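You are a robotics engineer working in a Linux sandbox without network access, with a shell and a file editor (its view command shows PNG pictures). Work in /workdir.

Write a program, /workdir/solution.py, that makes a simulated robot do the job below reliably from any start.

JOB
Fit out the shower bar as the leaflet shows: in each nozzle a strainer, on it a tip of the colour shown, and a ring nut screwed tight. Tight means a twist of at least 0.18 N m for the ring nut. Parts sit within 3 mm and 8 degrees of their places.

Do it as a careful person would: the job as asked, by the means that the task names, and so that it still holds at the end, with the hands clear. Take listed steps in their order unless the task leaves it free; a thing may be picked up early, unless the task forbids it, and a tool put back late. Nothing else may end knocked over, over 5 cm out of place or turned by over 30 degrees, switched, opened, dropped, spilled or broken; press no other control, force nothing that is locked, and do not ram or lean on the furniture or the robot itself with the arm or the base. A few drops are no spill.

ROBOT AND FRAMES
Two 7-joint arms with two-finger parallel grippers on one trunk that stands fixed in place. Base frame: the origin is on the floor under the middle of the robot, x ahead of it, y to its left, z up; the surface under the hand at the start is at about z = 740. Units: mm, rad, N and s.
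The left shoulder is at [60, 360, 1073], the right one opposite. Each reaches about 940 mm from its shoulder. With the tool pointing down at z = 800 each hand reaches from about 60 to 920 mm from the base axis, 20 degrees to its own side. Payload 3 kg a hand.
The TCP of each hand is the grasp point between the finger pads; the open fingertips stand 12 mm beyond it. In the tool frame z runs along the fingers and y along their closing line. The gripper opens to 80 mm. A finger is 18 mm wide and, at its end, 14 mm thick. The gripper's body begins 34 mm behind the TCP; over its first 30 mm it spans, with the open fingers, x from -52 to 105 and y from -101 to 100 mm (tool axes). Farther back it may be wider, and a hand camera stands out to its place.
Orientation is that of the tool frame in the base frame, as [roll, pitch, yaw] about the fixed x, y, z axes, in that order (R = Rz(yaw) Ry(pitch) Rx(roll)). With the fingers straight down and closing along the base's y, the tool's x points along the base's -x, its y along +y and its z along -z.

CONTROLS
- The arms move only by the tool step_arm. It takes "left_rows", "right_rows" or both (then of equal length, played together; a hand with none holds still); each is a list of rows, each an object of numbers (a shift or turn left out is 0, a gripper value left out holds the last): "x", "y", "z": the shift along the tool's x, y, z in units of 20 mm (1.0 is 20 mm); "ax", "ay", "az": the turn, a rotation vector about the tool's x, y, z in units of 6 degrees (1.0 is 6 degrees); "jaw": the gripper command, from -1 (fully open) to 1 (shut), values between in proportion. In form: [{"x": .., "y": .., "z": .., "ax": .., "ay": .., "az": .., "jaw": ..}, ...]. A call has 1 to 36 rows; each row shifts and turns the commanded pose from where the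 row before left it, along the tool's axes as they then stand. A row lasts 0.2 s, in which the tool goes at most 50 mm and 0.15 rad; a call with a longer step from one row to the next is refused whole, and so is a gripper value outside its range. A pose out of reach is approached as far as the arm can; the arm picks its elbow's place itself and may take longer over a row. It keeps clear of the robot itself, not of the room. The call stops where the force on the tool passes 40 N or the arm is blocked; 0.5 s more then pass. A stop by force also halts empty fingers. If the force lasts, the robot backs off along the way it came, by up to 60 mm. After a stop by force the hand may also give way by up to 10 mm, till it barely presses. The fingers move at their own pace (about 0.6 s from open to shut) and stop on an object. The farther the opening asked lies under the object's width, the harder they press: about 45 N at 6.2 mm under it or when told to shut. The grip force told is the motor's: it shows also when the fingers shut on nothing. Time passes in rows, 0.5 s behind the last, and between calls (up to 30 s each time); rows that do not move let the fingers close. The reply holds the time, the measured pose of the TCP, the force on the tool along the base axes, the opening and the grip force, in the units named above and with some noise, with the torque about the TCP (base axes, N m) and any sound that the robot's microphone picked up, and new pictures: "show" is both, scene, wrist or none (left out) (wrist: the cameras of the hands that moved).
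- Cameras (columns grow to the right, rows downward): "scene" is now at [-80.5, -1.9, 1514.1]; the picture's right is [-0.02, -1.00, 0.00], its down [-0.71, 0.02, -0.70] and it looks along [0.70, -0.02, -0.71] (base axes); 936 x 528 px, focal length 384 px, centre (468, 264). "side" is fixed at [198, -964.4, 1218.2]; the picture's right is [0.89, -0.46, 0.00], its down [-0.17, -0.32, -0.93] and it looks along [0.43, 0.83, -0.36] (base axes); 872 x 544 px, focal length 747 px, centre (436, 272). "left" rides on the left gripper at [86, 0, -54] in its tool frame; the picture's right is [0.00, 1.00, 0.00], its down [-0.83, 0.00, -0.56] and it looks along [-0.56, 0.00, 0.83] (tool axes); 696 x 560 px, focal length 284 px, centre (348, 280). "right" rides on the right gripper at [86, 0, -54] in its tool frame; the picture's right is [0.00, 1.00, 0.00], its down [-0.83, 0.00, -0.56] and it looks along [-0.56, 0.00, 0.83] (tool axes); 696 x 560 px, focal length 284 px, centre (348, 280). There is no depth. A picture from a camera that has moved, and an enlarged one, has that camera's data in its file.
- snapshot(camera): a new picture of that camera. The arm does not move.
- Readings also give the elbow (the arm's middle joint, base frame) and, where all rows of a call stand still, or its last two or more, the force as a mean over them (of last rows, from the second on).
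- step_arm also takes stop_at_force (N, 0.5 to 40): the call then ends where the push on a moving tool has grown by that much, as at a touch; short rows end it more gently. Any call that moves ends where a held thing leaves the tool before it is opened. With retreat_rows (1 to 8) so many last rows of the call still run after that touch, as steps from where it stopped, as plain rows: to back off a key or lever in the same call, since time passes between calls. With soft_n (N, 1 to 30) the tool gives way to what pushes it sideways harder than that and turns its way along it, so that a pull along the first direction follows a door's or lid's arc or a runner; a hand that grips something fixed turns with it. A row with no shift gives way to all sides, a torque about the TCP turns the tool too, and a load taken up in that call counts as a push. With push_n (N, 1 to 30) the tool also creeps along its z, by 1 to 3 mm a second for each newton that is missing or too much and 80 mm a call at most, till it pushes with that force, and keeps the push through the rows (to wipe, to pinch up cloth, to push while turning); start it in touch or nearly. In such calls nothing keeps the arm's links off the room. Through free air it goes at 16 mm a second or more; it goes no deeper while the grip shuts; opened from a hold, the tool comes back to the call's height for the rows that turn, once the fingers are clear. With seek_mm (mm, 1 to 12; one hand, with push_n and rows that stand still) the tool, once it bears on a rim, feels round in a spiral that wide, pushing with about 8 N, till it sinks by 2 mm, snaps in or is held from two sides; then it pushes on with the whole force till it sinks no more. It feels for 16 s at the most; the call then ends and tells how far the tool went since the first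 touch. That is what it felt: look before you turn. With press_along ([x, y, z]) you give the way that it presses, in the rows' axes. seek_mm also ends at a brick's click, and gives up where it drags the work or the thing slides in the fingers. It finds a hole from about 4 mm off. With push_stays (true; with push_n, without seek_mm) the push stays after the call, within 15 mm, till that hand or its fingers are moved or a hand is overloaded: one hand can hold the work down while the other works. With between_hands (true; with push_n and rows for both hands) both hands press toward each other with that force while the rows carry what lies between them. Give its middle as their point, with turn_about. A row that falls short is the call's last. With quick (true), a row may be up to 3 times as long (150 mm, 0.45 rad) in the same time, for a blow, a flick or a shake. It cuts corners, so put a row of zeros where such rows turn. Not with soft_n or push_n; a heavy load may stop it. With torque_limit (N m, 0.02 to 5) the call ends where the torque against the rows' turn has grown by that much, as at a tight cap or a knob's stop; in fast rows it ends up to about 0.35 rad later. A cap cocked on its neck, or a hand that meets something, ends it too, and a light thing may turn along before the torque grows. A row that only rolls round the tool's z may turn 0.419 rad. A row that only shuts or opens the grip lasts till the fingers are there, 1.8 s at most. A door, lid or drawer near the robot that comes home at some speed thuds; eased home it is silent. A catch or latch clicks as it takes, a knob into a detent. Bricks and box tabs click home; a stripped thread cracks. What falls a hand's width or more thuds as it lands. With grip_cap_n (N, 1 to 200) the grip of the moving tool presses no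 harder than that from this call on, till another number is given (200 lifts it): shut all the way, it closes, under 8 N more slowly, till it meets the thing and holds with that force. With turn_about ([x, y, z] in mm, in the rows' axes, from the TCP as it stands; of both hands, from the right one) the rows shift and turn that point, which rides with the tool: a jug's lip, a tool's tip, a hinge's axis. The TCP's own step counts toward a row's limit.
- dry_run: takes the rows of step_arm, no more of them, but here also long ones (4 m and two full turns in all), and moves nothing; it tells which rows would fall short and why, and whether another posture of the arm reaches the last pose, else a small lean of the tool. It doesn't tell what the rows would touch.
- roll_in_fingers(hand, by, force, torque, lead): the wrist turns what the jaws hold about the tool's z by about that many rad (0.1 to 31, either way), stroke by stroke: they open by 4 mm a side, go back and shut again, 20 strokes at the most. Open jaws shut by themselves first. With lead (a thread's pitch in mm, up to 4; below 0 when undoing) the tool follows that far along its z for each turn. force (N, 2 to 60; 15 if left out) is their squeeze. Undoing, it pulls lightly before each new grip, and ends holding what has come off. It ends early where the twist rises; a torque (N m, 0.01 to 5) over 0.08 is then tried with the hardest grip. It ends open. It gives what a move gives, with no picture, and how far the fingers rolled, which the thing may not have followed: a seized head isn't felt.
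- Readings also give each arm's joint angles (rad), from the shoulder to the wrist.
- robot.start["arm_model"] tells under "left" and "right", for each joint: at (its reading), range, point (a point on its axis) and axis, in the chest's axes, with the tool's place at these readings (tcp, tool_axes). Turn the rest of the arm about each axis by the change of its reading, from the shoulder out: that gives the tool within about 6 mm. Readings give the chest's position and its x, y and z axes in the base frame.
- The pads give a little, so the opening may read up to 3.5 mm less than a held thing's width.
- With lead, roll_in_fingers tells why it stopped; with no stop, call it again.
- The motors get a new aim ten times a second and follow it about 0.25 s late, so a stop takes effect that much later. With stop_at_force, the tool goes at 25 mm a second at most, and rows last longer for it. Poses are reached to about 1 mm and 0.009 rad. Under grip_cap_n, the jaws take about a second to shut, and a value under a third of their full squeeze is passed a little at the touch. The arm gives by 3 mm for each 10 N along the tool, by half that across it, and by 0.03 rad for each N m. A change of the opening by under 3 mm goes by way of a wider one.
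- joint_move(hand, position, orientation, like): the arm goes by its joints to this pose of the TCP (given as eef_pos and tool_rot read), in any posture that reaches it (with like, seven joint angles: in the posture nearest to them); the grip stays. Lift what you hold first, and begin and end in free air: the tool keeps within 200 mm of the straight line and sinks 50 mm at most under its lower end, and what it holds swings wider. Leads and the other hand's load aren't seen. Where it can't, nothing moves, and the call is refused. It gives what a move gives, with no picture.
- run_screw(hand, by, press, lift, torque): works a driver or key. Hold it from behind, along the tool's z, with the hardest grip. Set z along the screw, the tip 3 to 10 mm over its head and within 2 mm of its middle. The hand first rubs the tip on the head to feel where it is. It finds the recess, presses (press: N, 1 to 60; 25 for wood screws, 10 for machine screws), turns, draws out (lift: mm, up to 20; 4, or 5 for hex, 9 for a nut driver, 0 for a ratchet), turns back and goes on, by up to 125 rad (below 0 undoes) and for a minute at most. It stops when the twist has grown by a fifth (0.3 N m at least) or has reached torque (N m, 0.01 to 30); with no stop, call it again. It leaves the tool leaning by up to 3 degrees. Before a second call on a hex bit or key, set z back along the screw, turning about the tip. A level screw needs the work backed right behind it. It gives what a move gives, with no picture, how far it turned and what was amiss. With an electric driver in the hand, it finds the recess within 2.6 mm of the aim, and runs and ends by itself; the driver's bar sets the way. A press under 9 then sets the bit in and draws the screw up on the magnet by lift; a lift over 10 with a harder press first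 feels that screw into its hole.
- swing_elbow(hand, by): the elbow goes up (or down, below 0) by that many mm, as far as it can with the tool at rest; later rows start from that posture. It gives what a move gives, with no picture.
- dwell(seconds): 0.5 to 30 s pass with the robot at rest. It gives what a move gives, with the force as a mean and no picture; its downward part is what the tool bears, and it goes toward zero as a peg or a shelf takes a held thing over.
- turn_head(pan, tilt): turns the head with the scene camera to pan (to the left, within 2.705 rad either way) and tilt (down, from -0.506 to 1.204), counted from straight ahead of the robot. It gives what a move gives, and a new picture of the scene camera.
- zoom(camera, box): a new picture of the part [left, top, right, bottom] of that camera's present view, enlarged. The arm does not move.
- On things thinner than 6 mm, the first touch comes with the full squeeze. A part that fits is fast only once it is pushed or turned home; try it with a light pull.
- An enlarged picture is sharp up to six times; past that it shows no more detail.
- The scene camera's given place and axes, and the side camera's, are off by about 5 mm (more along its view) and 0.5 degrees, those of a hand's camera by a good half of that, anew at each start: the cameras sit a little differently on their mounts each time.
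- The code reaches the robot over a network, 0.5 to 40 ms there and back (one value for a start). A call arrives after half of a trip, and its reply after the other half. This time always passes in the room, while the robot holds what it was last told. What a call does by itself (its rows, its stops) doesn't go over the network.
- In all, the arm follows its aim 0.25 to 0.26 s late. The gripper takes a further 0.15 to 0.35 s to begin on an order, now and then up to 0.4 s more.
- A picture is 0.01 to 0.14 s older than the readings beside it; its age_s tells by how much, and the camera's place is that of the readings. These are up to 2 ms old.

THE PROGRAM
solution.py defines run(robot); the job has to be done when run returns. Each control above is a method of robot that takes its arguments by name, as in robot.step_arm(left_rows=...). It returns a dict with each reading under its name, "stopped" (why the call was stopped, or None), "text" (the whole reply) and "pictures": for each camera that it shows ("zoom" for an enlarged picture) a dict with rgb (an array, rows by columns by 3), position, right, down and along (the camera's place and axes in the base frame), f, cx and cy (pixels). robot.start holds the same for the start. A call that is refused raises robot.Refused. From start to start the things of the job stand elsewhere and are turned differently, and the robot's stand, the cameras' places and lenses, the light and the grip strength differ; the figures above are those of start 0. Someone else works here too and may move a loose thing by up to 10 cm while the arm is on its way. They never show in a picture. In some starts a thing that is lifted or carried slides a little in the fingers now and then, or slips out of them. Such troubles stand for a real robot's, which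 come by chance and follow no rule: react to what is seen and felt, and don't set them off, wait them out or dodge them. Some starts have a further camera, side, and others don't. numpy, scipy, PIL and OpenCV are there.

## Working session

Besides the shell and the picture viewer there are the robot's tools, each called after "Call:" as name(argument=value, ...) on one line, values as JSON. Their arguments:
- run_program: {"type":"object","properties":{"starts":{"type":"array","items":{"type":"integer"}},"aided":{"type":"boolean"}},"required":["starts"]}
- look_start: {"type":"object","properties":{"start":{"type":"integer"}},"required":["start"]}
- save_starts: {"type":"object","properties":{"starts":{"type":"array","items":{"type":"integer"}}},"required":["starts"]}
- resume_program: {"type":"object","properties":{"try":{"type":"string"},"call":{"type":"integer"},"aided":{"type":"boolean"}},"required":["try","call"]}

Start 0 reads:
t: 0.0
left_eef_pos: [528.1, 213.6, 1007.0]
left_tool_rot: [3.141, 0.0, -3.142]
left_wrist_force: [-0.3, 0.2, 0.1]
left_moment: [-0.05, 0.04, 0.0]
left_gripper_width: 79.8
left_grip_force: 0.1
left_joint angles: [0.194, -0.089, 0.108, 2.351, 0.012, 0.88, 0.295]
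left_elbow: [109.3, 341.7, 1396.3]
right_eef_pos: [497.8, -234.4, 1048.7]
right_tool_rot: [3.142, 0.0, -3.142]
right_wrist_force: [-0.2, 0.5, -0.1]
right_moment: [0.02, 0.01, -0.01]
right_gripper_width: 80.1
right_grip_force: 0.1
right_joint angles: [0.143, -0.251, 0.131, 2.407, 0.038, 0.984, 0.248]
right_elbow: [60.3, -350.3, 1398.6]
chest position: [0.0, -0.0, 1073.1]
chest axes: [[1.0, 0.0004, 0.0], [-0.0004, 1.0, 0.0], [0.0, 0.0, 1.0]]
head pan, tilt: [-0.023, 0.791]
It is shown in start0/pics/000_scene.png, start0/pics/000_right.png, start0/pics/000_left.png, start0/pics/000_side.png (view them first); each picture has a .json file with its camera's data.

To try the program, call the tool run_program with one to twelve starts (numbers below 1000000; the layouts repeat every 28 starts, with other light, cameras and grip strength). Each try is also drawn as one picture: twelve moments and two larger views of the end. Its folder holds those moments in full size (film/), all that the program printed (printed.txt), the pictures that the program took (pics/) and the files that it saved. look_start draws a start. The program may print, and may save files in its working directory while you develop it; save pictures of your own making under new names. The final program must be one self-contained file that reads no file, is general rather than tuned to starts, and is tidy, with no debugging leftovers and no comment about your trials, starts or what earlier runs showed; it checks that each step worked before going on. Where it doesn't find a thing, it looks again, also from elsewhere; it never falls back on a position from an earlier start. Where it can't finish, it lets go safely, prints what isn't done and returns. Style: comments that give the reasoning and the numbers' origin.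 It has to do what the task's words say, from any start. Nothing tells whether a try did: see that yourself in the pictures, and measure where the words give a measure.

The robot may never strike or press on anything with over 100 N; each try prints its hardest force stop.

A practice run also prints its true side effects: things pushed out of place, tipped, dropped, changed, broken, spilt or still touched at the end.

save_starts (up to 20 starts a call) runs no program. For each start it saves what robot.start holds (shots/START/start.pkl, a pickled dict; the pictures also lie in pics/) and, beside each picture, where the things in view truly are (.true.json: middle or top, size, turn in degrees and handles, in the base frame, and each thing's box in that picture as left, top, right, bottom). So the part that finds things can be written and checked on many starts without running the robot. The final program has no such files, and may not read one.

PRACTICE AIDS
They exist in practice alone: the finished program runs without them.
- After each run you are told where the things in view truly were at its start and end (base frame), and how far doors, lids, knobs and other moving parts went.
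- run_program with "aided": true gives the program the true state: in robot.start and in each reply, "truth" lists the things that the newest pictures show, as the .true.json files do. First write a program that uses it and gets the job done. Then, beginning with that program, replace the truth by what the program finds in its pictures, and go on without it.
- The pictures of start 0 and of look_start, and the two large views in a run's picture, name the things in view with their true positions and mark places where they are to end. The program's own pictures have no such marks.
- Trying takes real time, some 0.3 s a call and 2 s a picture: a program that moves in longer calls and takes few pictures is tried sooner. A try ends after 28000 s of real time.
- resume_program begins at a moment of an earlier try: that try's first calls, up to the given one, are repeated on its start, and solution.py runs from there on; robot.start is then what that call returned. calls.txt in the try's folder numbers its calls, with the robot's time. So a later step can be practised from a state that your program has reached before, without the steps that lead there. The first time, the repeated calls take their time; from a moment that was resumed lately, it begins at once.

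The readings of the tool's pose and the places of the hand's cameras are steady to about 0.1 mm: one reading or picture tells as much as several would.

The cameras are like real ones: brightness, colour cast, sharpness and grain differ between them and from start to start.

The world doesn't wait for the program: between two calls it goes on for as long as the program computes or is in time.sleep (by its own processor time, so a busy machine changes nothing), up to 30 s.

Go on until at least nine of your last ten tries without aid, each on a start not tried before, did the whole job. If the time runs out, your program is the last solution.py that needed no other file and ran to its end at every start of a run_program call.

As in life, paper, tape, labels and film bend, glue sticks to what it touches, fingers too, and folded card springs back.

```bash
cd /workdir; ls -laR . | head -50; cat start0/pics/*.json; nproc; free -g; python3 -V
```

```text
.:
total 16
drwxr-xr-x  4 agent agent 4096 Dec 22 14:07 .
drwxr-xr-x 22 root  root  4096 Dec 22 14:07 ..
drwxr-xr-x  2 agent agent 4096 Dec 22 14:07 pics
drwxr-xr-x  3 agent agent 4096 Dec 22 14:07 start0

./pics:
total 8
drwxr-xr-x 2 agent agent 4096 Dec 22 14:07 .
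drwxr-xr-x 4 agent agent 4096 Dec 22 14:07 ..

./start0:
total 12
drwxr-xr-x 3 agent agent 4096 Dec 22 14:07 .
drwxr-xr-x 4 agent agent 4096 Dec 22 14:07 ..
drwxr-xr-x 2 agent agent 4096 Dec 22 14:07 pics

./start0/pics:
total 2048
drwxr-xr-x 2 agent agent   4096 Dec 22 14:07 .
drwxr-xr-x 3 agent agent   4096 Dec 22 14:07 ..
-rw-r--r-- 1 agent agent    193 Jan  1  1970 000_left.json
-rw-r--r-- 1 agent agent 429600 Jan  1  1970 000_left.png
-rw-r--r-- 1 agent agent    194 Jan  1  1970 000_right.json
-rw-r--r-- 1 agent agent 453745 Jan  1  1970 000_right.png
-rw-r--r-- 1 agent agent    195 Jan  1  1970 000_scene.json
-rw-r--r-- 1 agent agent 582689 Jan  1  1970 000_scene.png
-rw-r--r-- 1 agent agent    195 Jan  1  1970 000_side.json
-rw-r--r-- 1 agent agent 600906 Jan  1  1970 000_side.png
{"position": [441.7, 213.0, 1060.6], "right": [0.0009, 1.0, 0.0016], "down": [0.8267, -0.0017, 0.5627], "along": [0.5627, 0.0009, -0.8267], "f": 283.6, "cx": 348.0, "cy": 280.0, "age_s": 0.055}{"position": [412.1, -233.8, 1101.9], "right": [0.0008, 1.0, 0.0014], "down": [0.8267, -0.0015, 0.5625], "along": [0.5625, 0.0008, -0.8267], "f": 283.6, "cx": 348.0, "cy": 280.0, "age_s": 0.055}{"position": [-80.5, -1.9, 1514.1], "right": [-0.0219, -0.9998, 0.0], "down": [-0.7108, 0.0156, -0.7032], "along": [0.7031, -0.0154, -0.711], "f": 383.5, "cx": 468.0, "cy": 264.0, "age_s": 0.054}{"position": [198.0, -964.4, 1218.2], "right": [0.8869, -0.462, 0.0], "down": [-0.1663, -0.3192, -0.933], "along": [0.4311, 0.8274, -0.3599], "f": 747.3, "cx": 436.0, "cy": 272.0, "age_s": 0.026}2
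               total        used        free      shared  buff/cache   available
Mem:               3           0           3           0           0           3
Swap:              0           0           0
Python 3.13.15
```

View /workdir/start0/pics/000_scene.png

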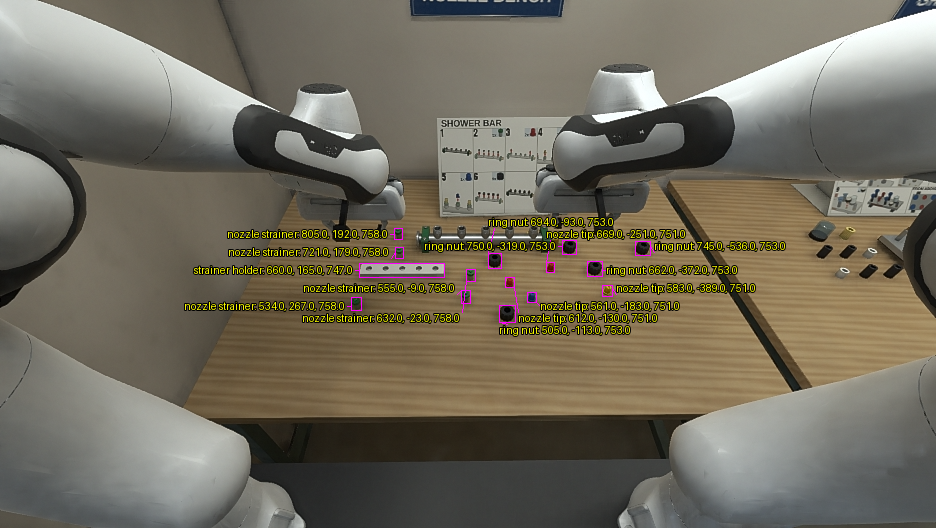

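View /workdir/start0/pics/000_right.png

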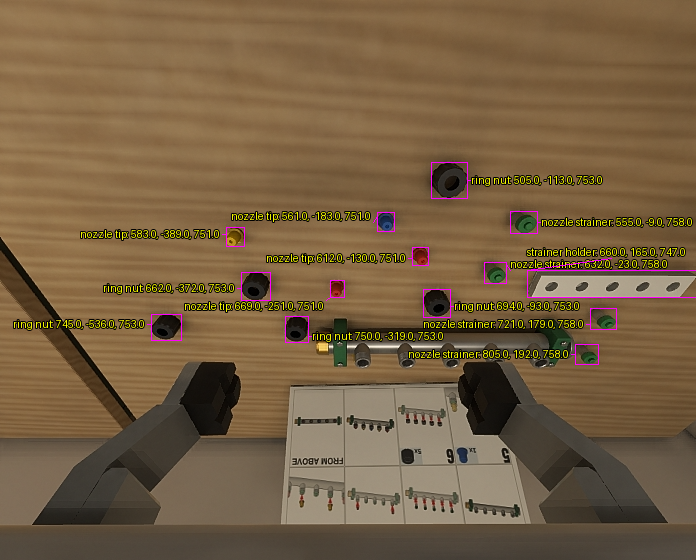

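View /workdir/start0/pics/000_left.png

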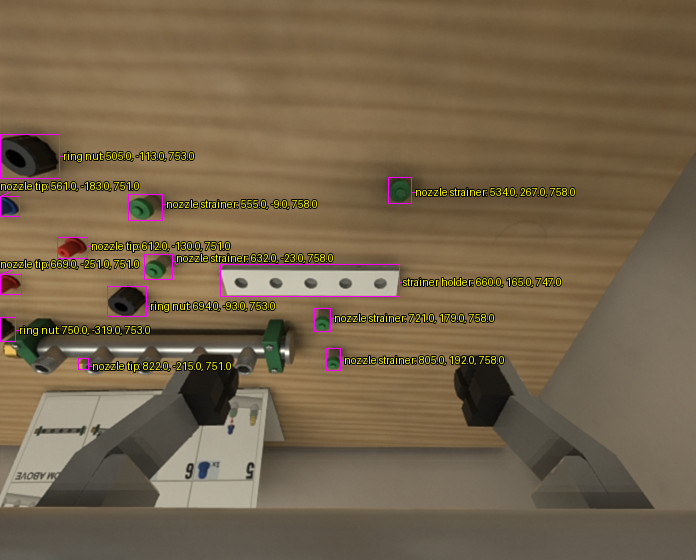

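View /workdir/start0/pics/000_side.png

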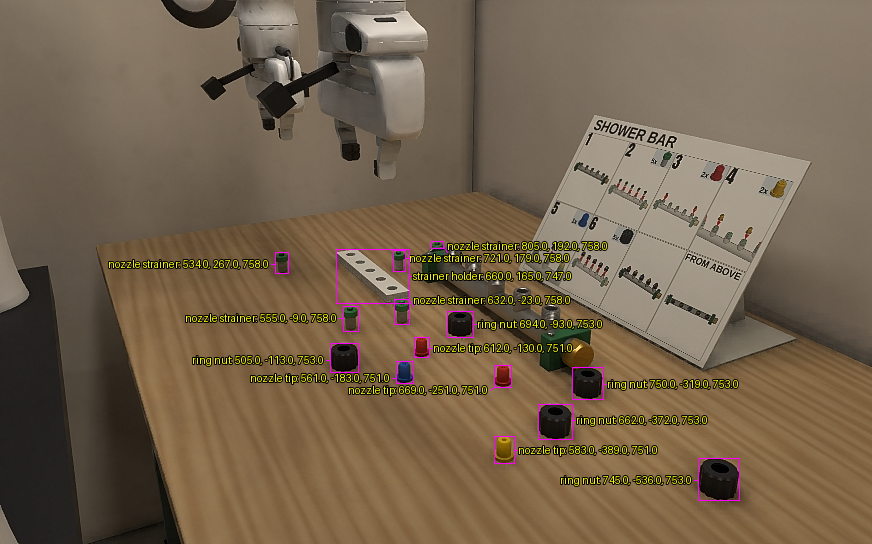

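Call:
save_starts(starts=[0,1,2,3,4,5,6,7,8,9,10,11,12,13])

```text
shots/0: start.pkl, pics/000_scene.true.json, pics/000_right.true.json, pics/000_left.true.json, pics/000_side.true.json
shots/1: start.pkl, pics/000_scene.true.json, pics/000_right.true.json, pics/000_left.true.json, pics/000_side.true.json
shots/2: start.pkl, pics/000_scene.true.json, pics/000_right.true.json, pics/000_left.true.json, pics/000_side.true.json
shots/3: start.pkl, pics/000_scene.true.json, pics/000_right.true.json, pics/000_left.true.json, pics/000_side.true.json
shots/4: start.pkl, pics/000_scene.true.json, pics/000_right.true.json, pics/000_left.true.json, pics/000_side.true.json
shots/5: start.pkl, pics/000_scene.true.json, pics/000_right.true.json, pics/000_left.true.json, pics/000_side.true.json
shots/6: start.pkl, pics/000_scene.true.json, pics/000_right.true.json, pics/000_left.true.json, pics/000_side.true.json
shots/7: start.pkl, pics/000_scene.true.json, pics/000_right.true.json, pics/000_left.true.json, pics/000_side.true.json
shots/8: start.pkl, pics/000_scene.true.json, pics/000_right.true.json, pics/000_left.true.json, pics/000_side.true.json
shots/9: start.pkl, pics/000_scene.true.json, pics/000_right.true.json, pics/000_left.true.json, pics/000_side.true.json
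shots/10: start.pkl, pics/000_scene.true.json, pics/000_right.true.json, pics/000_left.true.json, pics/000_side.true.json
shots/11: start.pkl, pics/000_scene.true.json, pics/000_right.true.json, pics/000_left.true.json, pics/000_side.true.json
shots/12: start.pkl, pics/000_scene.true.json, pics/000_right.true.json, pics/000_left.true.json, pics/000_side.true.json
shots/13: start.pkl, pics/000_scene.true.json, pics/000_right.true.json, pics/000_left.true.json, pics/000_side.true.json
```

```bash
cd /workdir; ls -R shots | head -40; cat shots/0/pics/*scene.true.json; python3 -c "
import pickle
d=pickle.load(open('shots/0/start.pkl','rb'))
for k,v in d.items():
    if k!='pictures': print(k,':',v)
"; pip list 2>/dev/null
```

```text
shots:
0
1
10
11
12
13
2
3
4
5
6
7
8
9

shots/0:
pics
start.pkl

shots/0/pics:
000_left.json
000_left.png
000_left.true.json
000_right.json
000_right.png
000_right.true.json
000_scene.json
000_scene.png
000_scene.true.json
000_side.json
000_side.png
000_side.true.json

shots/1:
pics
start.pkl

shots/1/pics:
000_left.json
{"time_s": 0.0, "things": [{"name": "nozzle strainer", "centre": [534.0, 267.0, 758.0], "size": [22.0, 22.0, 36.0], "yaw": 77.0, "tilt": 0, "foot_top_z": [740.0, 776.0], "box": [351, 297, 361, 310]}, {"name": "nozzle tip", "centre": [669.0, -251.0, 751.0], "size": [20.0, 20.0, 22.0], "yaw": 43.0, "tilt": 0, "foot_top_z": [740.0, 762.0], "box": [546, 262, 554, 272]}, {"name": "nozzle strainer", "centre": [805.0, 192.0, 758.0], "size": [22.0, 22.0, 36.0], "yaw": 105.0, "tilt": 0, "foot_top_z": [740.0, 776.0], "box": [394, 228, 402, 239]}, {"name": "nozzle tip", "centre": [822.0, -215.0, 751.0], "size": [20.0, 20.0, 22.0], "yaw": 76.0, "tilt": 0, "foot_top_z": [740.0, 762.0]}, {"name": "nozzle strainer", "centre": [721.0, 179.0,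 758.0], "size": [22.0, 22.0, 36.0], "yaw": 11.0, "tilt": 0, "foot_top_z": [740.0, 776.0], "box": [395, 247, 403, 258]}, {"name": "nozzle tip", "centre": [561.0, -183.0, 751.0], "size": [20.0, 20.0, 22.0], "yaw": 93.0, "tilt": 0, "foot_top_z": [740.0, 762.0], "box": [527, 292, 536, 302]}, {"name": "nozzle strainer", "centre": [632.0, -23.0, 758.0], "size": [22.0, 22.0, 36.0], "yaw": -17.0, "tilt": 0, "foot_top_z": [740.0, 776.0], "box": [466, 269, 475, 281]}, {"name": "nozzle tip", "centre": [583.0, -389.0, 751.0], "size": [20.0, 20.0, 22.0], "yaw": -26.0, "tilt": 0, "foot_top_z": [740.0, 762.0], "box": [602, 285, 612, 296]}, {"name": "nozzle strainer", "centre": [555.0, -9.0, 758.0], "size": [22.0, 22.0, 36.0], "yaw": -176.0, "tilt": 0, "foot_top_z": [740.0, 776.0], "box": [461, 290, 470, 303]}, {"name": "nozzle tip", "centre": [612.0, -130.0, 751.0], "size": [20.0, 20.0, 22.0], "yaw": 180.0, "tilt": 0, "foot_top_z": [740.0, 762.0], "box": [505, 277, 514, 287]}, {"name": "ring nut", "centre": [745.0, -536.0, 753.0], "size": [35.0, 35.0, 26.0], "yaw": 43.0, "tilt": 0, "foot_top_z": [740.0, 765.0], "box": [635, 241, 650, 255]}, {"name": "ring nut", "centre": [505.0, -113.0, 753.0], "size": [35.0, 35.0, 26.0], "yaw": -178.0, "tilt": 0, "foot_top_z": [740.0, 765.0], "box": [499, 305, 515, 322]}, {"name": "ring nut", "centre": [694.0, -93.0, 753.0], "size": [35.0, 35.0, 26.0], "yaw": 174.0, "tilt": 0, "foot_top_z": [740.0, 765.0], "box": [488, 253, 501, 268]}, {"name": "ring nut", "centre": [750.0, -319.0, 753.0], "size": [35.0, 35.0, 26.0], "yaw": 160.0, "tilt": 0, "foot_top_z": [740.0, 765.0], "box": [562, 240, 576, 254]}, {"name": "ring nut", "centre": [662.0, -372.0, 753.0], "size": [35.0, 35.0, 26.0], "yaw": -31.0, "tilt": 0, "foot_top_z": [740.0, 765.0], "box": [587, 261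, 602, 276]}, {"name": "strainer holder", "centre": [660.0, 165.0, 747.0], "size": [230.0, 40.0, 15.0], "yaw": -90.0, "tilt": 0, "foot_top_z": [740.0, 755.0], "box": [359, 263, 444, 277]}]}stopped : None
text : t: 0.0
left_eef_pos: [528.1, 213.6, 1007.0]
left_tool_rot: [3.141, 0.0, -3.142]
left_wrist_force: [-0.3, 0.2, 0.1]
left_moment: [-0.05, 0.04, 0.0]
left_gripper_width: 79.8
left_grip_force: 0.1
left_joint angles: [0.194, -0.089, 0.108, 2.351, 0.012, 0.88, 0.295]
left_elbow: [109.3, 341.7, 1396.3]
right_eef_pos: [497.8, -234.4, 1048.7]
right_tool_rot: [3.142, 0.0, -3.142]
right_wrist_force: [-0.2, 0.5, -0.1]
right_moment: [0.02, 0.01, -0.01]
right_gripper_width: 80.1
right_grip_force: 0.1
right_joint angles: [0.143, -0.251, 0.131, 2.407, 0.038, 0.984, 0.248]
right_elbow: [60.3, -350.3, 1398.6]
chest position: [0.0, -0.0, 1073.1]
chest axes: [[1.0, 0.0004, 0.0], [-0.0004, 1.0, 0.0], [0.0, 0.0, 1.0]]
head pan, tilt: [-0.023, 0.791]
t : 0.0
left_eef_pos : [528.1, 213.6, 1007.0]
left_tool_rot : [3.141, 0.0, -3.142]
left_wrist_force : [-0.3, 0.2, 0.1]
left_moment : [-0.05, 0.04, 0.0]
left_gripper_width : 79.8
left_grip_force : 0.1
left_joint angles : [0.194, -0.089, 0.108, 2.351, 0.012, 0.88, 0.295]
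left_elbow : [109.3, 341.7, 1396.3]
right_eef_pos : [497.8, -234.4, 1048.7]
right_tool_rot : [3.142, 0.0, -3.142]
right_wrist_force : [-0.2, 0.5, -0.1]
right_moment : [0.02, 0.01, -0.01]
right_gripper_width : 80.1
right_grip_force : 0.1
right_joint angles : [0.143, -0.251, 0.131, 2.407, 0.038, 0.984, 0.248]
right_elbow : [60.3, -350.3, 1398.6]
chest position : [0.0, -0.0, 1073.1]
chest axes : [[1.0, 0.0004, 0.0], [-0.0004, 1.0, 0.0], [0.0, 0.0, 1.0]]
head pan, tilt : [-0.023, 0.791]
arm_model : {'left': {'at': [0.19426, -0.08954, 0.10838, 2.35078, 0.01274, 0.88, 0.29444], 'range': [[-2.86234, 2.86234], [-1.72788, 1.72788], [-2.86234, 2.86234], [0.10472, 3.03687], [-2.86234, 2.86234], [-0.57596, 3.12414], [-3.64774, 2.07694]], 'point': [[60.0, 360.0, 0.0], [60.0, 360.0, 0.0], [32.3, 365.5, 314.7], [110.7, 340.9, 322.1], [443.9, 238.9, 140.9], [443.9, 238.9, 140.9], [528.2, 213.4, 33.9]], 'axis': [[0.0, 0.0, -1.0], [0.193, 0.9812, 0.0], [0.0877, -0.0173, -0.996], [0.2976, 0.9546, 0.0097], [-0.7376, 0.2235, 0.6372], [0.2899, 0.9571, -0.0001], [0.0001, 0.0001, 1.0]], 'slides': [False, False, False, False, False, False, False], 'tcp': [528.2, 213.4, -66.1], 'tool_axes': [[-1.0, -0.0004, 0.0001], [-0.0004, 1.0, -0.0001], [-0.0001, -0.0001, -1.0]]}, 'right': {'at': [0.14382, -0.2515, 0.13055, 2.40663, 0.0391, 0.98489, 0.24853], 'range': [[-2.86234, 2.86234], [-1.72788, 1.72788], [-2.86234, 2.86234], [0.10472, 3.03687], [-2.86234, 2.86234], [-0.57596, 3.12414], [-3.64774, 2.07694]], 'point': [[60.0, -360.0, 0.0], [60.0, -360.0, 0.0], [-17.8, -371.3, 306.1], [59.0, -349.3, 326.4], [412.5, -256.2, 182.7], [412.5, -256.2, 182.7], [497.8, -234.5, 75.7]], 'axis': [[0.0, 0.0, 1.0], [-0.1434, 0.9897, 0.0], [-0.2463, -0.0357, 0.9685], [-0.267, 0.9632, -0.0324], [0.8075, 0.2052, -0.553],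 [-0.2462, 0.9692, 0.0002], [-0.0002, 0.0001, -1.0]], 'slides': [False, False, False, False, False, False, False], 'tcp': [497.8, -234.5, -24.3], 'tool_axes': [[-1.0, -0.0003, 0.0002], [-0.0003, 1.0, 0.0001], [-0.0002, 0.0001, -1.0]]}}
```

```bash
cd /workdir; mkdir -p tools tmp; cat > tools/mont.py <<'E'
import sys, cv2, numpy as np
def mont(ims, cols, out, w=None):
    ims=[cv2.imread(i) if isinstance(i,str) else i for i in ims]
    if w: ims=[cv2.resize(i,(w,int(i.shape[0]*w/i.shape[1])),interpolation=cv2.INTER_AREA if w<i.shape[1] else cv2.INTER_CUBIC) for i in ims]
    H=max(i.shape[0] for i in ims);W=max(i.shape[1] for i in ims)
    rows=(len(ims)+cols-1)//cols
    o=np.zeros((rows*H,cols*W,3),np.uint8)
    for k,i in enumerate(ims):
        o[k//cols*H:k//cols*H+i.shape[0],k%cols*W:k%cols*W+i.shape[1]]=i
    cv2.imwrite(out,o)
if __name__=='__main__':
    mont(sys.argv[4:],int(sys.argv[2]),sys.argv[1],int(sys.argv[3]) or None)
E
python3 tools/mont.py tmp/a.jpg 2 0 shots/{1,2,3,4,5,6}/pics/000_scene.png;python3 tools/mont.py tmp/b.jpg 2 0 shots/{7,8,9,10,11,12}/pics/000_scene.png; python3 -c "
import json,glob
for s in range(14):
    T={}
    for f in glob.glob(f'shots/{s}/pics/*.true.json'):
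        for t in json.load(open(f))['things']:
            T[(t['name'],tuple(t['centre']))]=t
    print(s)
    import collections
    g=collections.defaultdict(list)
    for (n,c),t in T.items(): g[(n,tuple(t['size']),tuple(t['foot_top_z']),t['tilt'])].append((int(c[0]),int(c[1])))
    for k,v in sorted(g.items()): print('  ',k,len(v),v)
"
```

```text
0
   ('nozzle strainer', (22.0, 22.0, 36.0), (740.0, 776.0), 0) 5 [(534, 267), (805, 192), (721, 179), (632, -23), (555, -9)]
   ('nozzle tip', (20.0, 20.0, 22.0), (740.0, 762.0), 0) 5 [(669, -251), (822, -215), (561, -183), (583, -389), (612, -130)]
   ('ring nut', (35.0, 35.0, 26.0), (740.0, 765.0), 0) 5 [(745, -536), (505, -113), (694, -93), (750, -319), (662, -372)]
   ('strainer holder', (230.0, 40.0, 15.0), (740.0, 755.0), 0) 1 [(660, 165)]
1
   ('nozzle strainer', (22.0, 22.0, 36.0), (740.0, 776.0), 0) 5 [(718, 113), (607, -137), (646, -69), (787, 129), (706, -25)]
   ('nozzle tip', (20.0, 20.0, 22.0), (740.0, 762.0), 0) 5 [(628, -276), (559, -74), (681, -159), (645, -576), (716, -393)]
   ('ring nut', (35.0, 35.0, 26.0), (740.0, 765.0), 0) 5 [(601, -476), (692, -258), (664, -470), (508, -376), (801, -388)]
   ('strainer holder', (230.0, 40.0, 15.0), (740.0, 755.0), 0) 1 [(660, 115)]
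2
   ('nozzle strainer', (22.0, 22.0, 36.0), (740.0, 776.0), 0) 5 [(776, 202), (722, 168), (623, 321), (680, -163), (628, 29)]
   ('nozzle tip', (20.0, 20.0, 22.0), (740.0, 762.0), 0) 5 [(540, 180), (565, -136), (663, -349), (617, -67), (747, -147)]
   ('ring nut', (35.0, 35.0, 26.0), (740.0, 765.0), 0) 5 [(714, -45), (776, -345), (577, -6), (715, -434), (612, -209)]
   ('strainer holder', (230.0, 40.0, 15.0), (740.0, 755.0), 0) 1 [(660, 165)]
3
   ('nozzle strainer', (22.0, 22.0, 36.0), (740.0, 776.0), 0) 5 [(643, 94), (738, 246), (526, 231), (512, 128), (742, 584)]
   ('nozzle tip', (20.0, 20.0, 22.0), (740.0, 762.0), 0) 5 [(702, 190), (723, 75), (537, -206), (626, 154), (588, 244)]
   ('ring nut', (35.0, 35.0, 26.0), (740.0, 765.0), 0) 5 [(643, -10), (662, -120), (773, -281), (838, -134), (514, -68)]
   ('strainer holder', (230.0, 40.0, 15.0), (740.0, 755.0), 0) 1 [(660, 365)]
4
   ('nozzle strainer', (22.0, 22.0, 36.0), (740.0, 776.0), 0) 5 [(600, 239), (676, -16), (806, 171), (556, 244), (736, -188)]
   ('nozzle tip', (20.0, 20.0, 22.0), (740.0, 762.0), 0) 5 [(542, -426), (756, 277), (546, -24), (736, -35), (520, -176)]
   ('ring nut', (35.0, 35.0, 26.0), (740.0, 765.0), 0) 5 [(605, 10), (643, -281), (947, -316), (655, -514), (546, -248)]
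   ('strainer holder', (230.0, 40.0, 15.0), (740.0, 755.0), 0) 1 [(660, 165)]
5
   ('nozzle strainer', (22.0, 22.0, 36.0), (740.0, 776.0), 0) 5 [(723, -28), (581, -24), (734, 254), (647, -116), (856, 198)]
   ('nozzle tip', (20.0, 20.0, 22.0), (740.0, 762.0), 0) 5 [(697, -135), (559, -170), (760, -490), (648, -59), (819, -422)]
   ('ring nut', (35.0, 35.0, 26.0), (740.0, 765.0), 0) 5 [(824, -112), (673, -347), (560, -259), (684, -197), (825, -341)]
   ('strainer holder', (230.0, 40.0, 15.0), (740.0, 755.0), 0) 1 [(660, 115)]
6
   ('nozzle strainer', (22.0, 22.0, 36.0), (740.0, 776.0), 0) 5 [(712, 163), (707, -96), (566, 91), (660, -47), (801, 208)]
   ('nozzle tip', (20.0, 20.0, 22.0), (740.0, 762.0), 0) 5 [(768, -296), (475, 31), (689, -139), (592, -41), (822, -113)]
   ('ring nut', (35.0, 35.0, 26.0), (740.0, 765.0), 0) 5 [(611, -440), (687, -191), (741, -396), (462, -101), (587, -286)]
   ('strainer holder', (230.0, 40.0, 15.0), (740.0, 755.0), 0) 1 [(660, 215)]
7
   ('nozzle strainer', (22.0, 22.0, 36.0), (740.0, 776.0), 0) 5 [(690, 244), (740, 14), (803, 218), (691, 300), (575, 270)]
   ('nozzle tip', (20.0, 20.0, 22.0), (740.0, 762.0), 0) 5 [(546, 88), (736, -43), (537, 29), (537, -95), (546, 162)]
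   ('ring nut', (35.0, 35.0, 26.0), (740.0, 765.0), 0) 5 [(662, -177), (664, -45), (608, -248), (822, -37), (695, -115)]
   ('strainer holder', (230.0, 40.0, 15.0), (740.0, 755.0), 0) 1 [(665, 117)]
8
   ('nozzle strainer', (22.0, 22.0, 36.0), (740.0, 776.0), 0) 5 [(541, 193), (677, 8), (803, 257), (726, 55), (711, 382)]
   ('nozzle tip', (20.0, 20.0, 22.0), (740.0, 762.0), 0) 5 [(572, -49), (614, -114), (528, 123), (817, -332), (599, 271)]
   ('ring nut', (35.0, 35.0, 26.0), (740.0, 765.0), 0) 5 [(753, -350), (472, -169), (765, -249), (690, -105), (815, -53)]
   ('strainer holder', (230.0, 40.0, 15.0), (740.0, 755.0), 0) 1 [(660, 265)]
9
   ('nozzle strainer', (22.0, 22.0, 36.0), (740.0, 776.0), 0) 5 [(577, -134), (602, -61), (562, 124), (728, 158), (821, 20)]
   ('nozzle tip', (20.0, 20.0, 22.0), (740.0, 762.0), 0) 5 [(501, -45), (680, -160), (742, 10), (611, -316), (721, -188)]
   ('ring nut', (35.0, 35.0, 26.0), (740.0, 765.0), 0) 5 [(703, -60), (884, -423), (811, -190), (634, -252), (747, -575)]
   ('strainer holder', (230.0, 40.0, 15.0), (740.0, 755.0), 0) 1 [(660, 115)]
10
   ('nozzle strainer', (22.0, 22.0, 36.0), (740.0, 776.0), 0) 5 [(587, 239), (730, 260), (584, 91), (605, 357), (819, 34)]
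   ('nozzle tip', (20.0, 20.0, 22.0), (740.0, 762.0), 0) 5 [(572, -32), (731, 74), (704, -38), (863, 2), (593, 47)]
   ('ring nut', (35.0, 35.0, 26.0), (740.0, 765.0), 0) 5 [(626, -220), (639, -154), (745, -417), (532, -166), (726, -92)]
   ('strainer holder', (230.0, 40.0, 15.0), (740.0, 755.0), 0) 1 [(660, 265)]
11
   ('nozzle strainer', (22.0, 22.0, 36.0), (740.0, 776.0), 0) 5 [(550, 361), (587, 265), (742, 71), (527, -72), (755, 269)]
   ('nozzle tip', (20.0, 20.0, 22.0), (740.0, 762.0), 0) 5 [(725, -9), (689, -135), (675, -240), (814, -2), (551, -265)]
   ('ring nut', (35.0, 35.0, 26.0), (740.0, 765.0), 0) 5 [(840, -123), (608, -217), (670, -78), (558, -390), (771, -317)]
   ('strainer holder', (230.0, 40.0, 15.0), (740.0, 755.0), 0) 1 [(660, 215)]
12
   ('nozzle strainer', (22.0, 22.0, 36.0), (740.0, 776.0), 0) 5 [(785, 45), (814, 151), (725, -2), (670, -141), (631, -238)]
   ('nozzle tip', (20.0, 20.0, 22.0), (740.0, 762.0), 0) 5 [(662, 15), (889, 94), (610, -119), (636, -53), (754, -142)]
   ('ring nut', (35.0, 35.0, 26.0), (740.0, 765.0), 0) 5 [(896, -71), (676, -397), (834, -432), (742, -383), (708, -303)]
   ('strainer holder', (230.0, 40.0, 15.0), (740.0, 755.0), 0) 1 [(710, 165)]
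13
   ('nozzle strainer', (22.0, 22.0, 36.0), (740.0, 776.0), 0) 5 [(590, -66), (482, -148), (731, 189), (535, -166), (858, 81)]
   ('nozzle tip', (20.0, 20.0, 22.0), (740.0, 762.0), 0) 5 [(851, -159), (717, -219), (676, -171), (806, -197), (741, -128)]
   ('ring nut', (35.0, 35.0, 26.0), (740.0, 765.0), 0) 5 [(827, -513), (647, -226), (680, -300), (856, -359), (807, -448)]
   ('strainer holder', (230.0, 40.0, 15.0), (740.0, 755.0), 0) 1 [(660, 65)]
```

View /workdir/tmp/a.jpg

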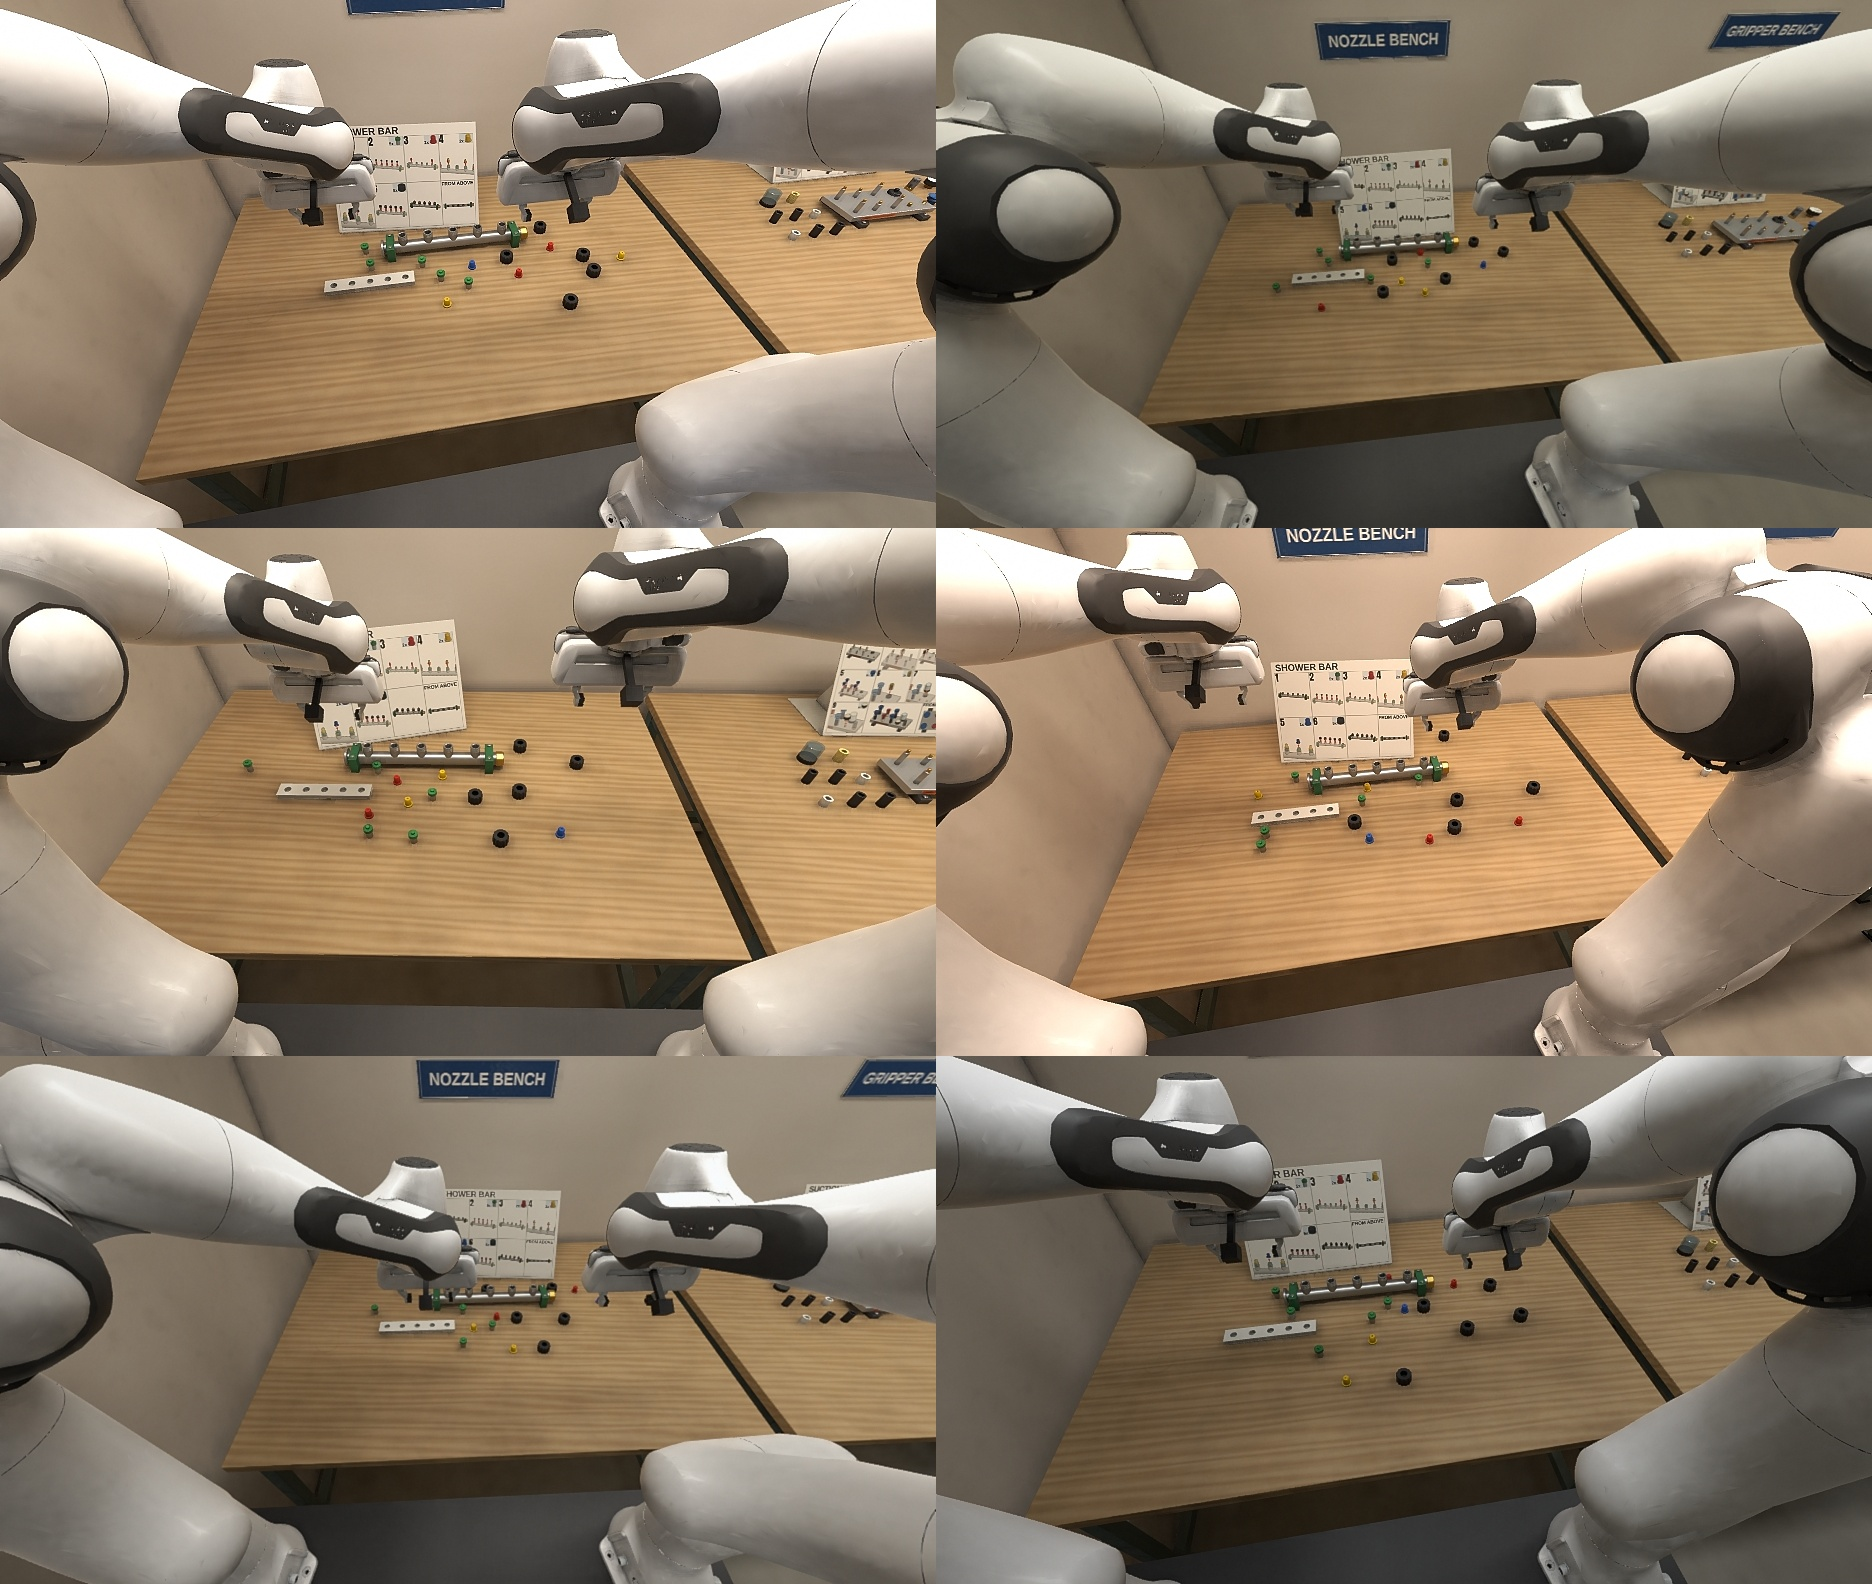

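```bash
cd /workdir; cat > lib0.py <<'E'
import numpy as np, math, cv2
from scipy.spatial.transform import Rotation as Rot
def pose(r,h):
    return np.array(r[h+'_eef_pos'],float), Rot.from_euler('xyz',r[h+'_tool_rot']).as_matrix()
DOWN=np.diag([-1.,1,-1])
def rows_to(p,R,p2,R2,step=45,ang=0.14,jaw=None):
    rv=Rot.from_matrix(R.T@R2).as_rotvec()
    n=max(1,int(math.ceil(max(np.linalg.norm(p2-p)/step,np.linalg.norm(rv)/ang))))
    rows=[];Rc=R.copy()
    for i in range(n):
        d=Rc.T@(p2-p)/n/20; a=rv/n/math.radians(6)
        row=dict(x=d[0],y=d[1],z=d[2],ax=a[0],ay=a[1],az=a[2])
        if jaw is not None: row['jaw']=jaw
        rows.append({k:float(v) for k,v in row.items()}); Rc=Rc@Rot.from_rotvec(rv/n).as_matrix()
    return rows
def project(c,P):
    d=np.asarray(P,float)-np.array(c['position']); z=d@np.array(c['along'])
    return np.stack([c['cx']+c['f']*(d@np.array(c['right']))/z,c['cy']+c['f']*(d@np.array(c['down']))/z],-1)
E
cat lib0.py > solution.py; cat >> solution.py <<'E'
def run(robot):
    r=robot.start
    print(r.get('truth'))
    def go(h,p2,R2=DOWN,**k):
        nonlocal r
        p,R=pose(r,h)
        r=robot.step_arm(**{h+'_rows':rows_to(p,R,np.array(p2,float),R2)},**k)
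        print(r['text'])
    robot.zoom(camera='side',box=[520,100,820,380])
    go('right',[500,-450,1000])
    go('left',[500,450,1000])
    r=robot.snapshot(camera='scene')
    z=robot.zoom(camera='scene',box=[430,110,600,225])
    print({k:v for k,v in z['pictures']['zoom'].items() if k!='rgb'},z['pictures']['zoom']['rgb'].shape)
    robot.zoom(camera='scene',box=[410,195,566,283])
    robot.zoom(camera='scene',box=[440,250,596,338])
    go('right',[790,-60,880],show='wrist')
    z=robot.zoom(camera='right',box=[248,200,448,400])
    print({k:v for k,v in z['pictures']['zoom'].items() if k!='rgb'},z['pictures']['zoom']['rgb'].shape)
    go('right',[632,-23,830],show='wrist')
    z=robot.zoom(camera='right',box=[248,200,448,400])
    go('right',[612,-130,810],show='wrist')
    z=robot.zoom(camera='right',box=[248,200,448,400])
    go('right',[694,-93,810],show='wrist')
    z=robot.zoom(camera='right',box=[248,200,448,400])
    robot.zoom(camera='side',box=[320,290,480,390])
    robot.zoom(camera='side',box=[460,270,620,380])
E
```

```text
(no output)
```

Call:
run_program(starts=[0], aided=true)

```text
start 0: the program crashed; ended at 3 s after 7 calls; force stops 0; side effects: none; picture: runs/002_start0/film.png
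truly, at the start (base frame, mm): nozzle strainer middle [534.0, 267.0, 758.0], turned 77.0 degrees; nozzle tip middle [669.0, -251.0, 751.0], turned 43.0 degrees; nozzle strainer middle [805.0, 192.0, 758.0], turned 105.0 degrees; nozzle tip middle [822.0, -215.0, 751.0], turned 76.0 degrees; nozzle strainer middle [721.0, 179.0, 758.0], turned 11.0 degrees; nozzle tip middle [561.0, -183.0, 751.0], turned 93.0 degrees; nozzle strainer middle [632.0, -23.0, 758.0], turned -17.0 degrees; nozzle tip middle [583.0, -389.0, 751.0], turned -26.0 degrees; nozzle strainer middle [555.0, -9.0, 758.0], turned -176.0 degrees; nozzle tip middle [612.0, -130.0, 751.0], turned 180.0 degrees; ring nut middle [745.0, -536.0, 753.0], turned 43.0 degrees; ring nut middle [505.0, -113.0, 753.0], turned -178.0 degrees; ring nut middle [694.0, -93.0, 753.0], turned 174.0 degrees; ring nut middle [750.0, -319.0, 753.0], turned 160.0 degrees; ring nut middle [662.0, -372.0, 753.0], turned -31.0 degrees; strainer holder middle [660.0, 165.0, 747.0], turned -90.0 degrees
truly, at the end (base frame, mm): nozzle strainer middle [534.0, 267.0, 758.0], turned 77.0 degrees; nozzle tip middle [669.0, -251.0, 751.0], turned 43.0 degrees; nozzle strainer middle [805.0, 192.0, 758.0], turned 105.0 degrees; nozzle tip middle [822.0, -215.0, 751.0], turned 76.0 degrees; nozzle strainer middle [721.0, 179.0, 758.0], turned 11.0 degrees; nozzle tip middle [561.0, -183.0, 751.0], turned 93.0 degrees; nozzle strainer middle [632.0, -23.0, 758.0], turned -17.0 degrees; nozzle tip middle [583.0, -389.0, 751.0], turned -26.0 degrees; nozzle strainer middle [555.0, -9.0, 758.0], turned -176.0 degrees; nozzle tip middle [612.0, -130.0, 751.0], turned 180.0 degrees; ring nut middle [745.0, -536.0, 753.0], turned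 43.0 degrees; ring nut middle [505.0, -113.0, 753.0], turned -178.0 degrees; ring nut middle [694.0, -93.0, 753.0], turned 174.0 degrees; ring nut middle [750.0, -319.0, 753.0], turned 160.0 degrees; ring nut middle [662.0, -372.0, 753.0], turned -31.0 degrees; strainer holder middle [660.0, 165.0, 747.0], turned -90.0 degrees
006.9]
left_tool_rot: [3.141, 0.0, -3.14]
left_wrist_force: [0.0, 0.3, 0.2]
left_moment: [0.01, 0.02, 0.03]
left_gripper_width: 79.8
left_grip_force: 0.0
left_joint angles: [0.194, -0.089, 0.108, 2.351, 0.012, 0.88, 0.295]
left_elbow: [109.3, 341.7, 1396.3]
right_eef_pos: [499.2, -448.7, 999.0]
right_tool_rot: [3.138, 0.0, -3.14]
right_wrist_force: [0.0, 0.0, 0.7]
right_moment: [-0.06, -0.02, -0.03]
right_gripper_width: 80.1
right_grip_force: 0.1
right_joint angles: [-0.052, -0.201, -0.147, 2.494, -0.035, 0.846, -0.176]
right_elbow: [74.5, -372.4, 1399.0]
right joints allow a turn about the tool's z of: [2.269, -4.189]
chest position: [-0.1, 0.2, 1073.1]
chest axes: [[1.0, -0.0001, 0.0001], [0.0001, 1.0, -0.0002], [-0.0001, 0.0002, 1.0]]
head pan, tilt: [-0.023, 0.791]
t: 3.3
left_eef_pos: [499.5, 449.2, 1000.4]
left_tool_rot: [-3.138, 0.002, -3.142]
left_wrist_force: [0.5, -0.5, 0.7]
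left_moment: [0.03, 0.01, 0.02]
left_gripper_width: 79.8
left_grip_force: 0.2
left_joint angles: [-0.028, -0.204, -0.173, 2.494, -0.042, 0.848, -0.171]
left_elbow: [74.9, 376.2, 1398.6]
right_eef_pos: [499.2, -449.0, 998.5]
right_tool_rot: [-3.141, 0.0, -3.141]
right_wrist_force: [-0.3, -0.2, 0.0]
right_moment: [0.02, 0.0, 0.03]
right_gripper_width: 80.1
right_grip_force: 0.0
right_joint angles: [-0.054, -0.201, -0.145, 2.496, -0.038, 0.845, -0.171]
right_elbow: [74.5, -372.4, 1399.0]
left joints allow a turn about the tool's z of: [4.189, -2.269]
chest position: [0.0, -0.2, 1073.1]
chest axes: [[1.0, 0.0001, 0.0], [-0.0001, 1.0, 0.0002], [0.0, -0.0002, 1.0]]
head pan, tilt: [-0.023, 0.791]
{'position': array([ -80.5,   -2.1, 1514.1]), 'right': array([-2.230e-02, -9.998e-01, -2.000e-04]), 'down': array([-0.7108,  0.016 , -0.7032]), 'along': array([ 0.7031, -0.0155, -0.711 ]), 'f': 1760.8, 'cx': 252.2, 'cy': 707.1, 'age_s': 0.026} (528, 936, 3)
Traceback (most recent call last):
  File "solution.py", line 35, in run
    go('right',[790,-60,880],show='wrist')
    ~~^^^^^^^^^^^^^^^^^^^^^^^^^^^^^^^^^^^^
  File "solution.py", line 24, in go
    p,R=pose(r,h)
        ~~~~^^^^^
  File "solution.py", line 4, in pose
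    return np.array(r[h+'_eef_pos'],float), Rot.from_euler('xyz',r[h+'_tool_rot']).as_matrix()
                    ~^^^^^^^^^^^^^^
KeyError: 'right_eef_pos'
```

```bash
cd /workdir; sed -i "s/r=robot.snapshot(camera='scene')/s=robot.snapshot(camera='scene'); print(s.keys(), s['text'])/; s/        print(r\['text'\])/        pass/" solution.py; head -c 2500 runs/002_start0/printed.txt; ls runs/002_start0/ runs/002_start0/pics; cat runs/002_start0/calls.txt | cut -c1-200
```

```text
[{'name': 'nozzle strainer', 'centre': [534.0, 267.0, 758.0], 'size': [22.0, 22.0, 36.0], 'yaw': 77.0, 'tilt': 0, 'foot_top_z': [740.0, 776.0]}, {'name': 'nozzle tip', 'centre': [669.0, -251.0, 751.0], 'size': [20.0, 20.0, 22.0], 'yaw': 43.0, 'tilt': 0, 'foot_top_z': [740.0, 762.0]}, {'name': 'nozzle strainer', 'centre': [805.0, 192.0, 758.0], 'size': [22.0, 22.0, 36.0], 'yaw': 105.0, 'tilt': 0, 'foot_top_z': [740.0, 776.0]}, {'name': 'nozzle tip', 'centre': [822.0, -215.0, 751.0], 'size': [20.0, 20.0, 22.0], 'yaw': 76.0, 'tilt': 0, 'foot_top_z': [740.0, 762.0]}, {'name': 'nozzle strainer', 'centre': [721.0, 179.0, 758.0], 'size': [22.0, 22.0, 36.0], 'yaw': 11.0, 'tilt': 0, 'foot_top_z': [740.0, 776.0]}, {'name': 'nozzle tip', 'centre': [561.0, -183.0, 751.0], 'size': [20.0, 20.0, 22.0], 'yaw': 93.0, 'tilt': 0, 'foot_top_z': [740.0, 762.0]}, {'name': 'nozzle strainer', 'centre': [632.0, -23.0, 758.0], 'size': [22.0, 22.0, 36.0], 'yaw': -17.0, 'tilt': 0, 'foot_top_z': [740.0, 776.0]}, {'name': 'nozzle tip', 'centre': [583.0, -389.0, 751.0], 'size': [20.0, 20.0, 22.0], 'yaw': -26.0, 'tilt': 0, 'foot_top_z': [740.0, 762.0]}, {'name': 'nozzle strainer', 'centre': [555.0, -9.0, 758.0], 'size': [22.0, 22.0, 36.0], 'yaw': -176.0, 'tilt': 0, 'foot_top_z': [740.0, 776.0]}, {'name': 'nozzle tip', 'centre':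 [612.0, -130.0, 751.0], 'size': [20.0, 20.0, 22.0], 'yaw': 180.0, 'tilt': 0, 'foot_top_z': [740.0, 762.0]}, {'name': 'ring nut', 'centre': [745.0, -536.0, 753.0], 'size': [35.0, 35.0, 26.0], 'yaw': 43.0, 'tilt': 0, 'foot_top_z': [740.0, 765.0]}, {'name': 'ring nut', 'centre': [505.0, -113.0, 753.0], 'size': [35.0, 35.0, 26.0], 'yaw': -178.0, 'tilt': 0, 'foot_top_z': [740.0, 765.0]}, {'name': 'ring nut', 'centre': [694.0, -93.0, 753.0], 'size': [35.0, 35.0, 26.0], 'yaw': 174.0, 'tilt': 0, 'foot_top_z': [740.0, 765.0]}, {'name': 'ring nut', 'centre': [750.0, -319.0, 753.0], 'size': [35.0, 35.0, 26.0], 'yaw': 160.0, 'tilt': 0, 'foot_top_z': [740.0, 765.0]}, {'name': 'ring nut', 'centre': [662.0, -372.0, 753.0], 'size': [35.0, 35.0, 26.0], 'yaw': -31.0, 'tilt': 0, 'foot_top_z': [740.0, 765.0]}, {'name': 'strainer holder', 'centre': [660.0, 165.0, 747.0], 'size': [230.0, 40.0, 15.0], 'yaw': -90.0, 'tilt': 0, 'foot_top_z': [740.0, 755.0]}]
t: 1.6
left_eef_pos: [528.0, 213.8, 1006.9]
left_tool_rot: [3.141, 0.0, -3.14]
left_wrist_force: [0.0, 0.3, 0.2]
left_moment: [0.01, 0.02, 0.03]
left_gripper_width: 79.8
left_grip_force: 0.0
left_joint angles: [0.194, -0.089, 0.108, 2runs/002_start0/:
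calls.txt
film
film.png
pics
printed.txt
solution.py

runs/002_start0/pics:
000_left.json
000_left.png
000_right.json
000_right.png
000_scene.json
000_scene.png
000_side.json
000_side.png
001_zoom.json
001_zoom.png
004_scene.json
004_scene.png
005_zoom.json
005_zoom.png
006_zoom.json
006_zoom.png
007_zoom.json
007_zoom.png
1 0.1 s zoom
2 1.6 s step_arm
3 3.3 s step_arm
4 3.3 s snapshot
5 3.3 s zoom
6 3.3 s zoom
7 3.3 s zoom
```

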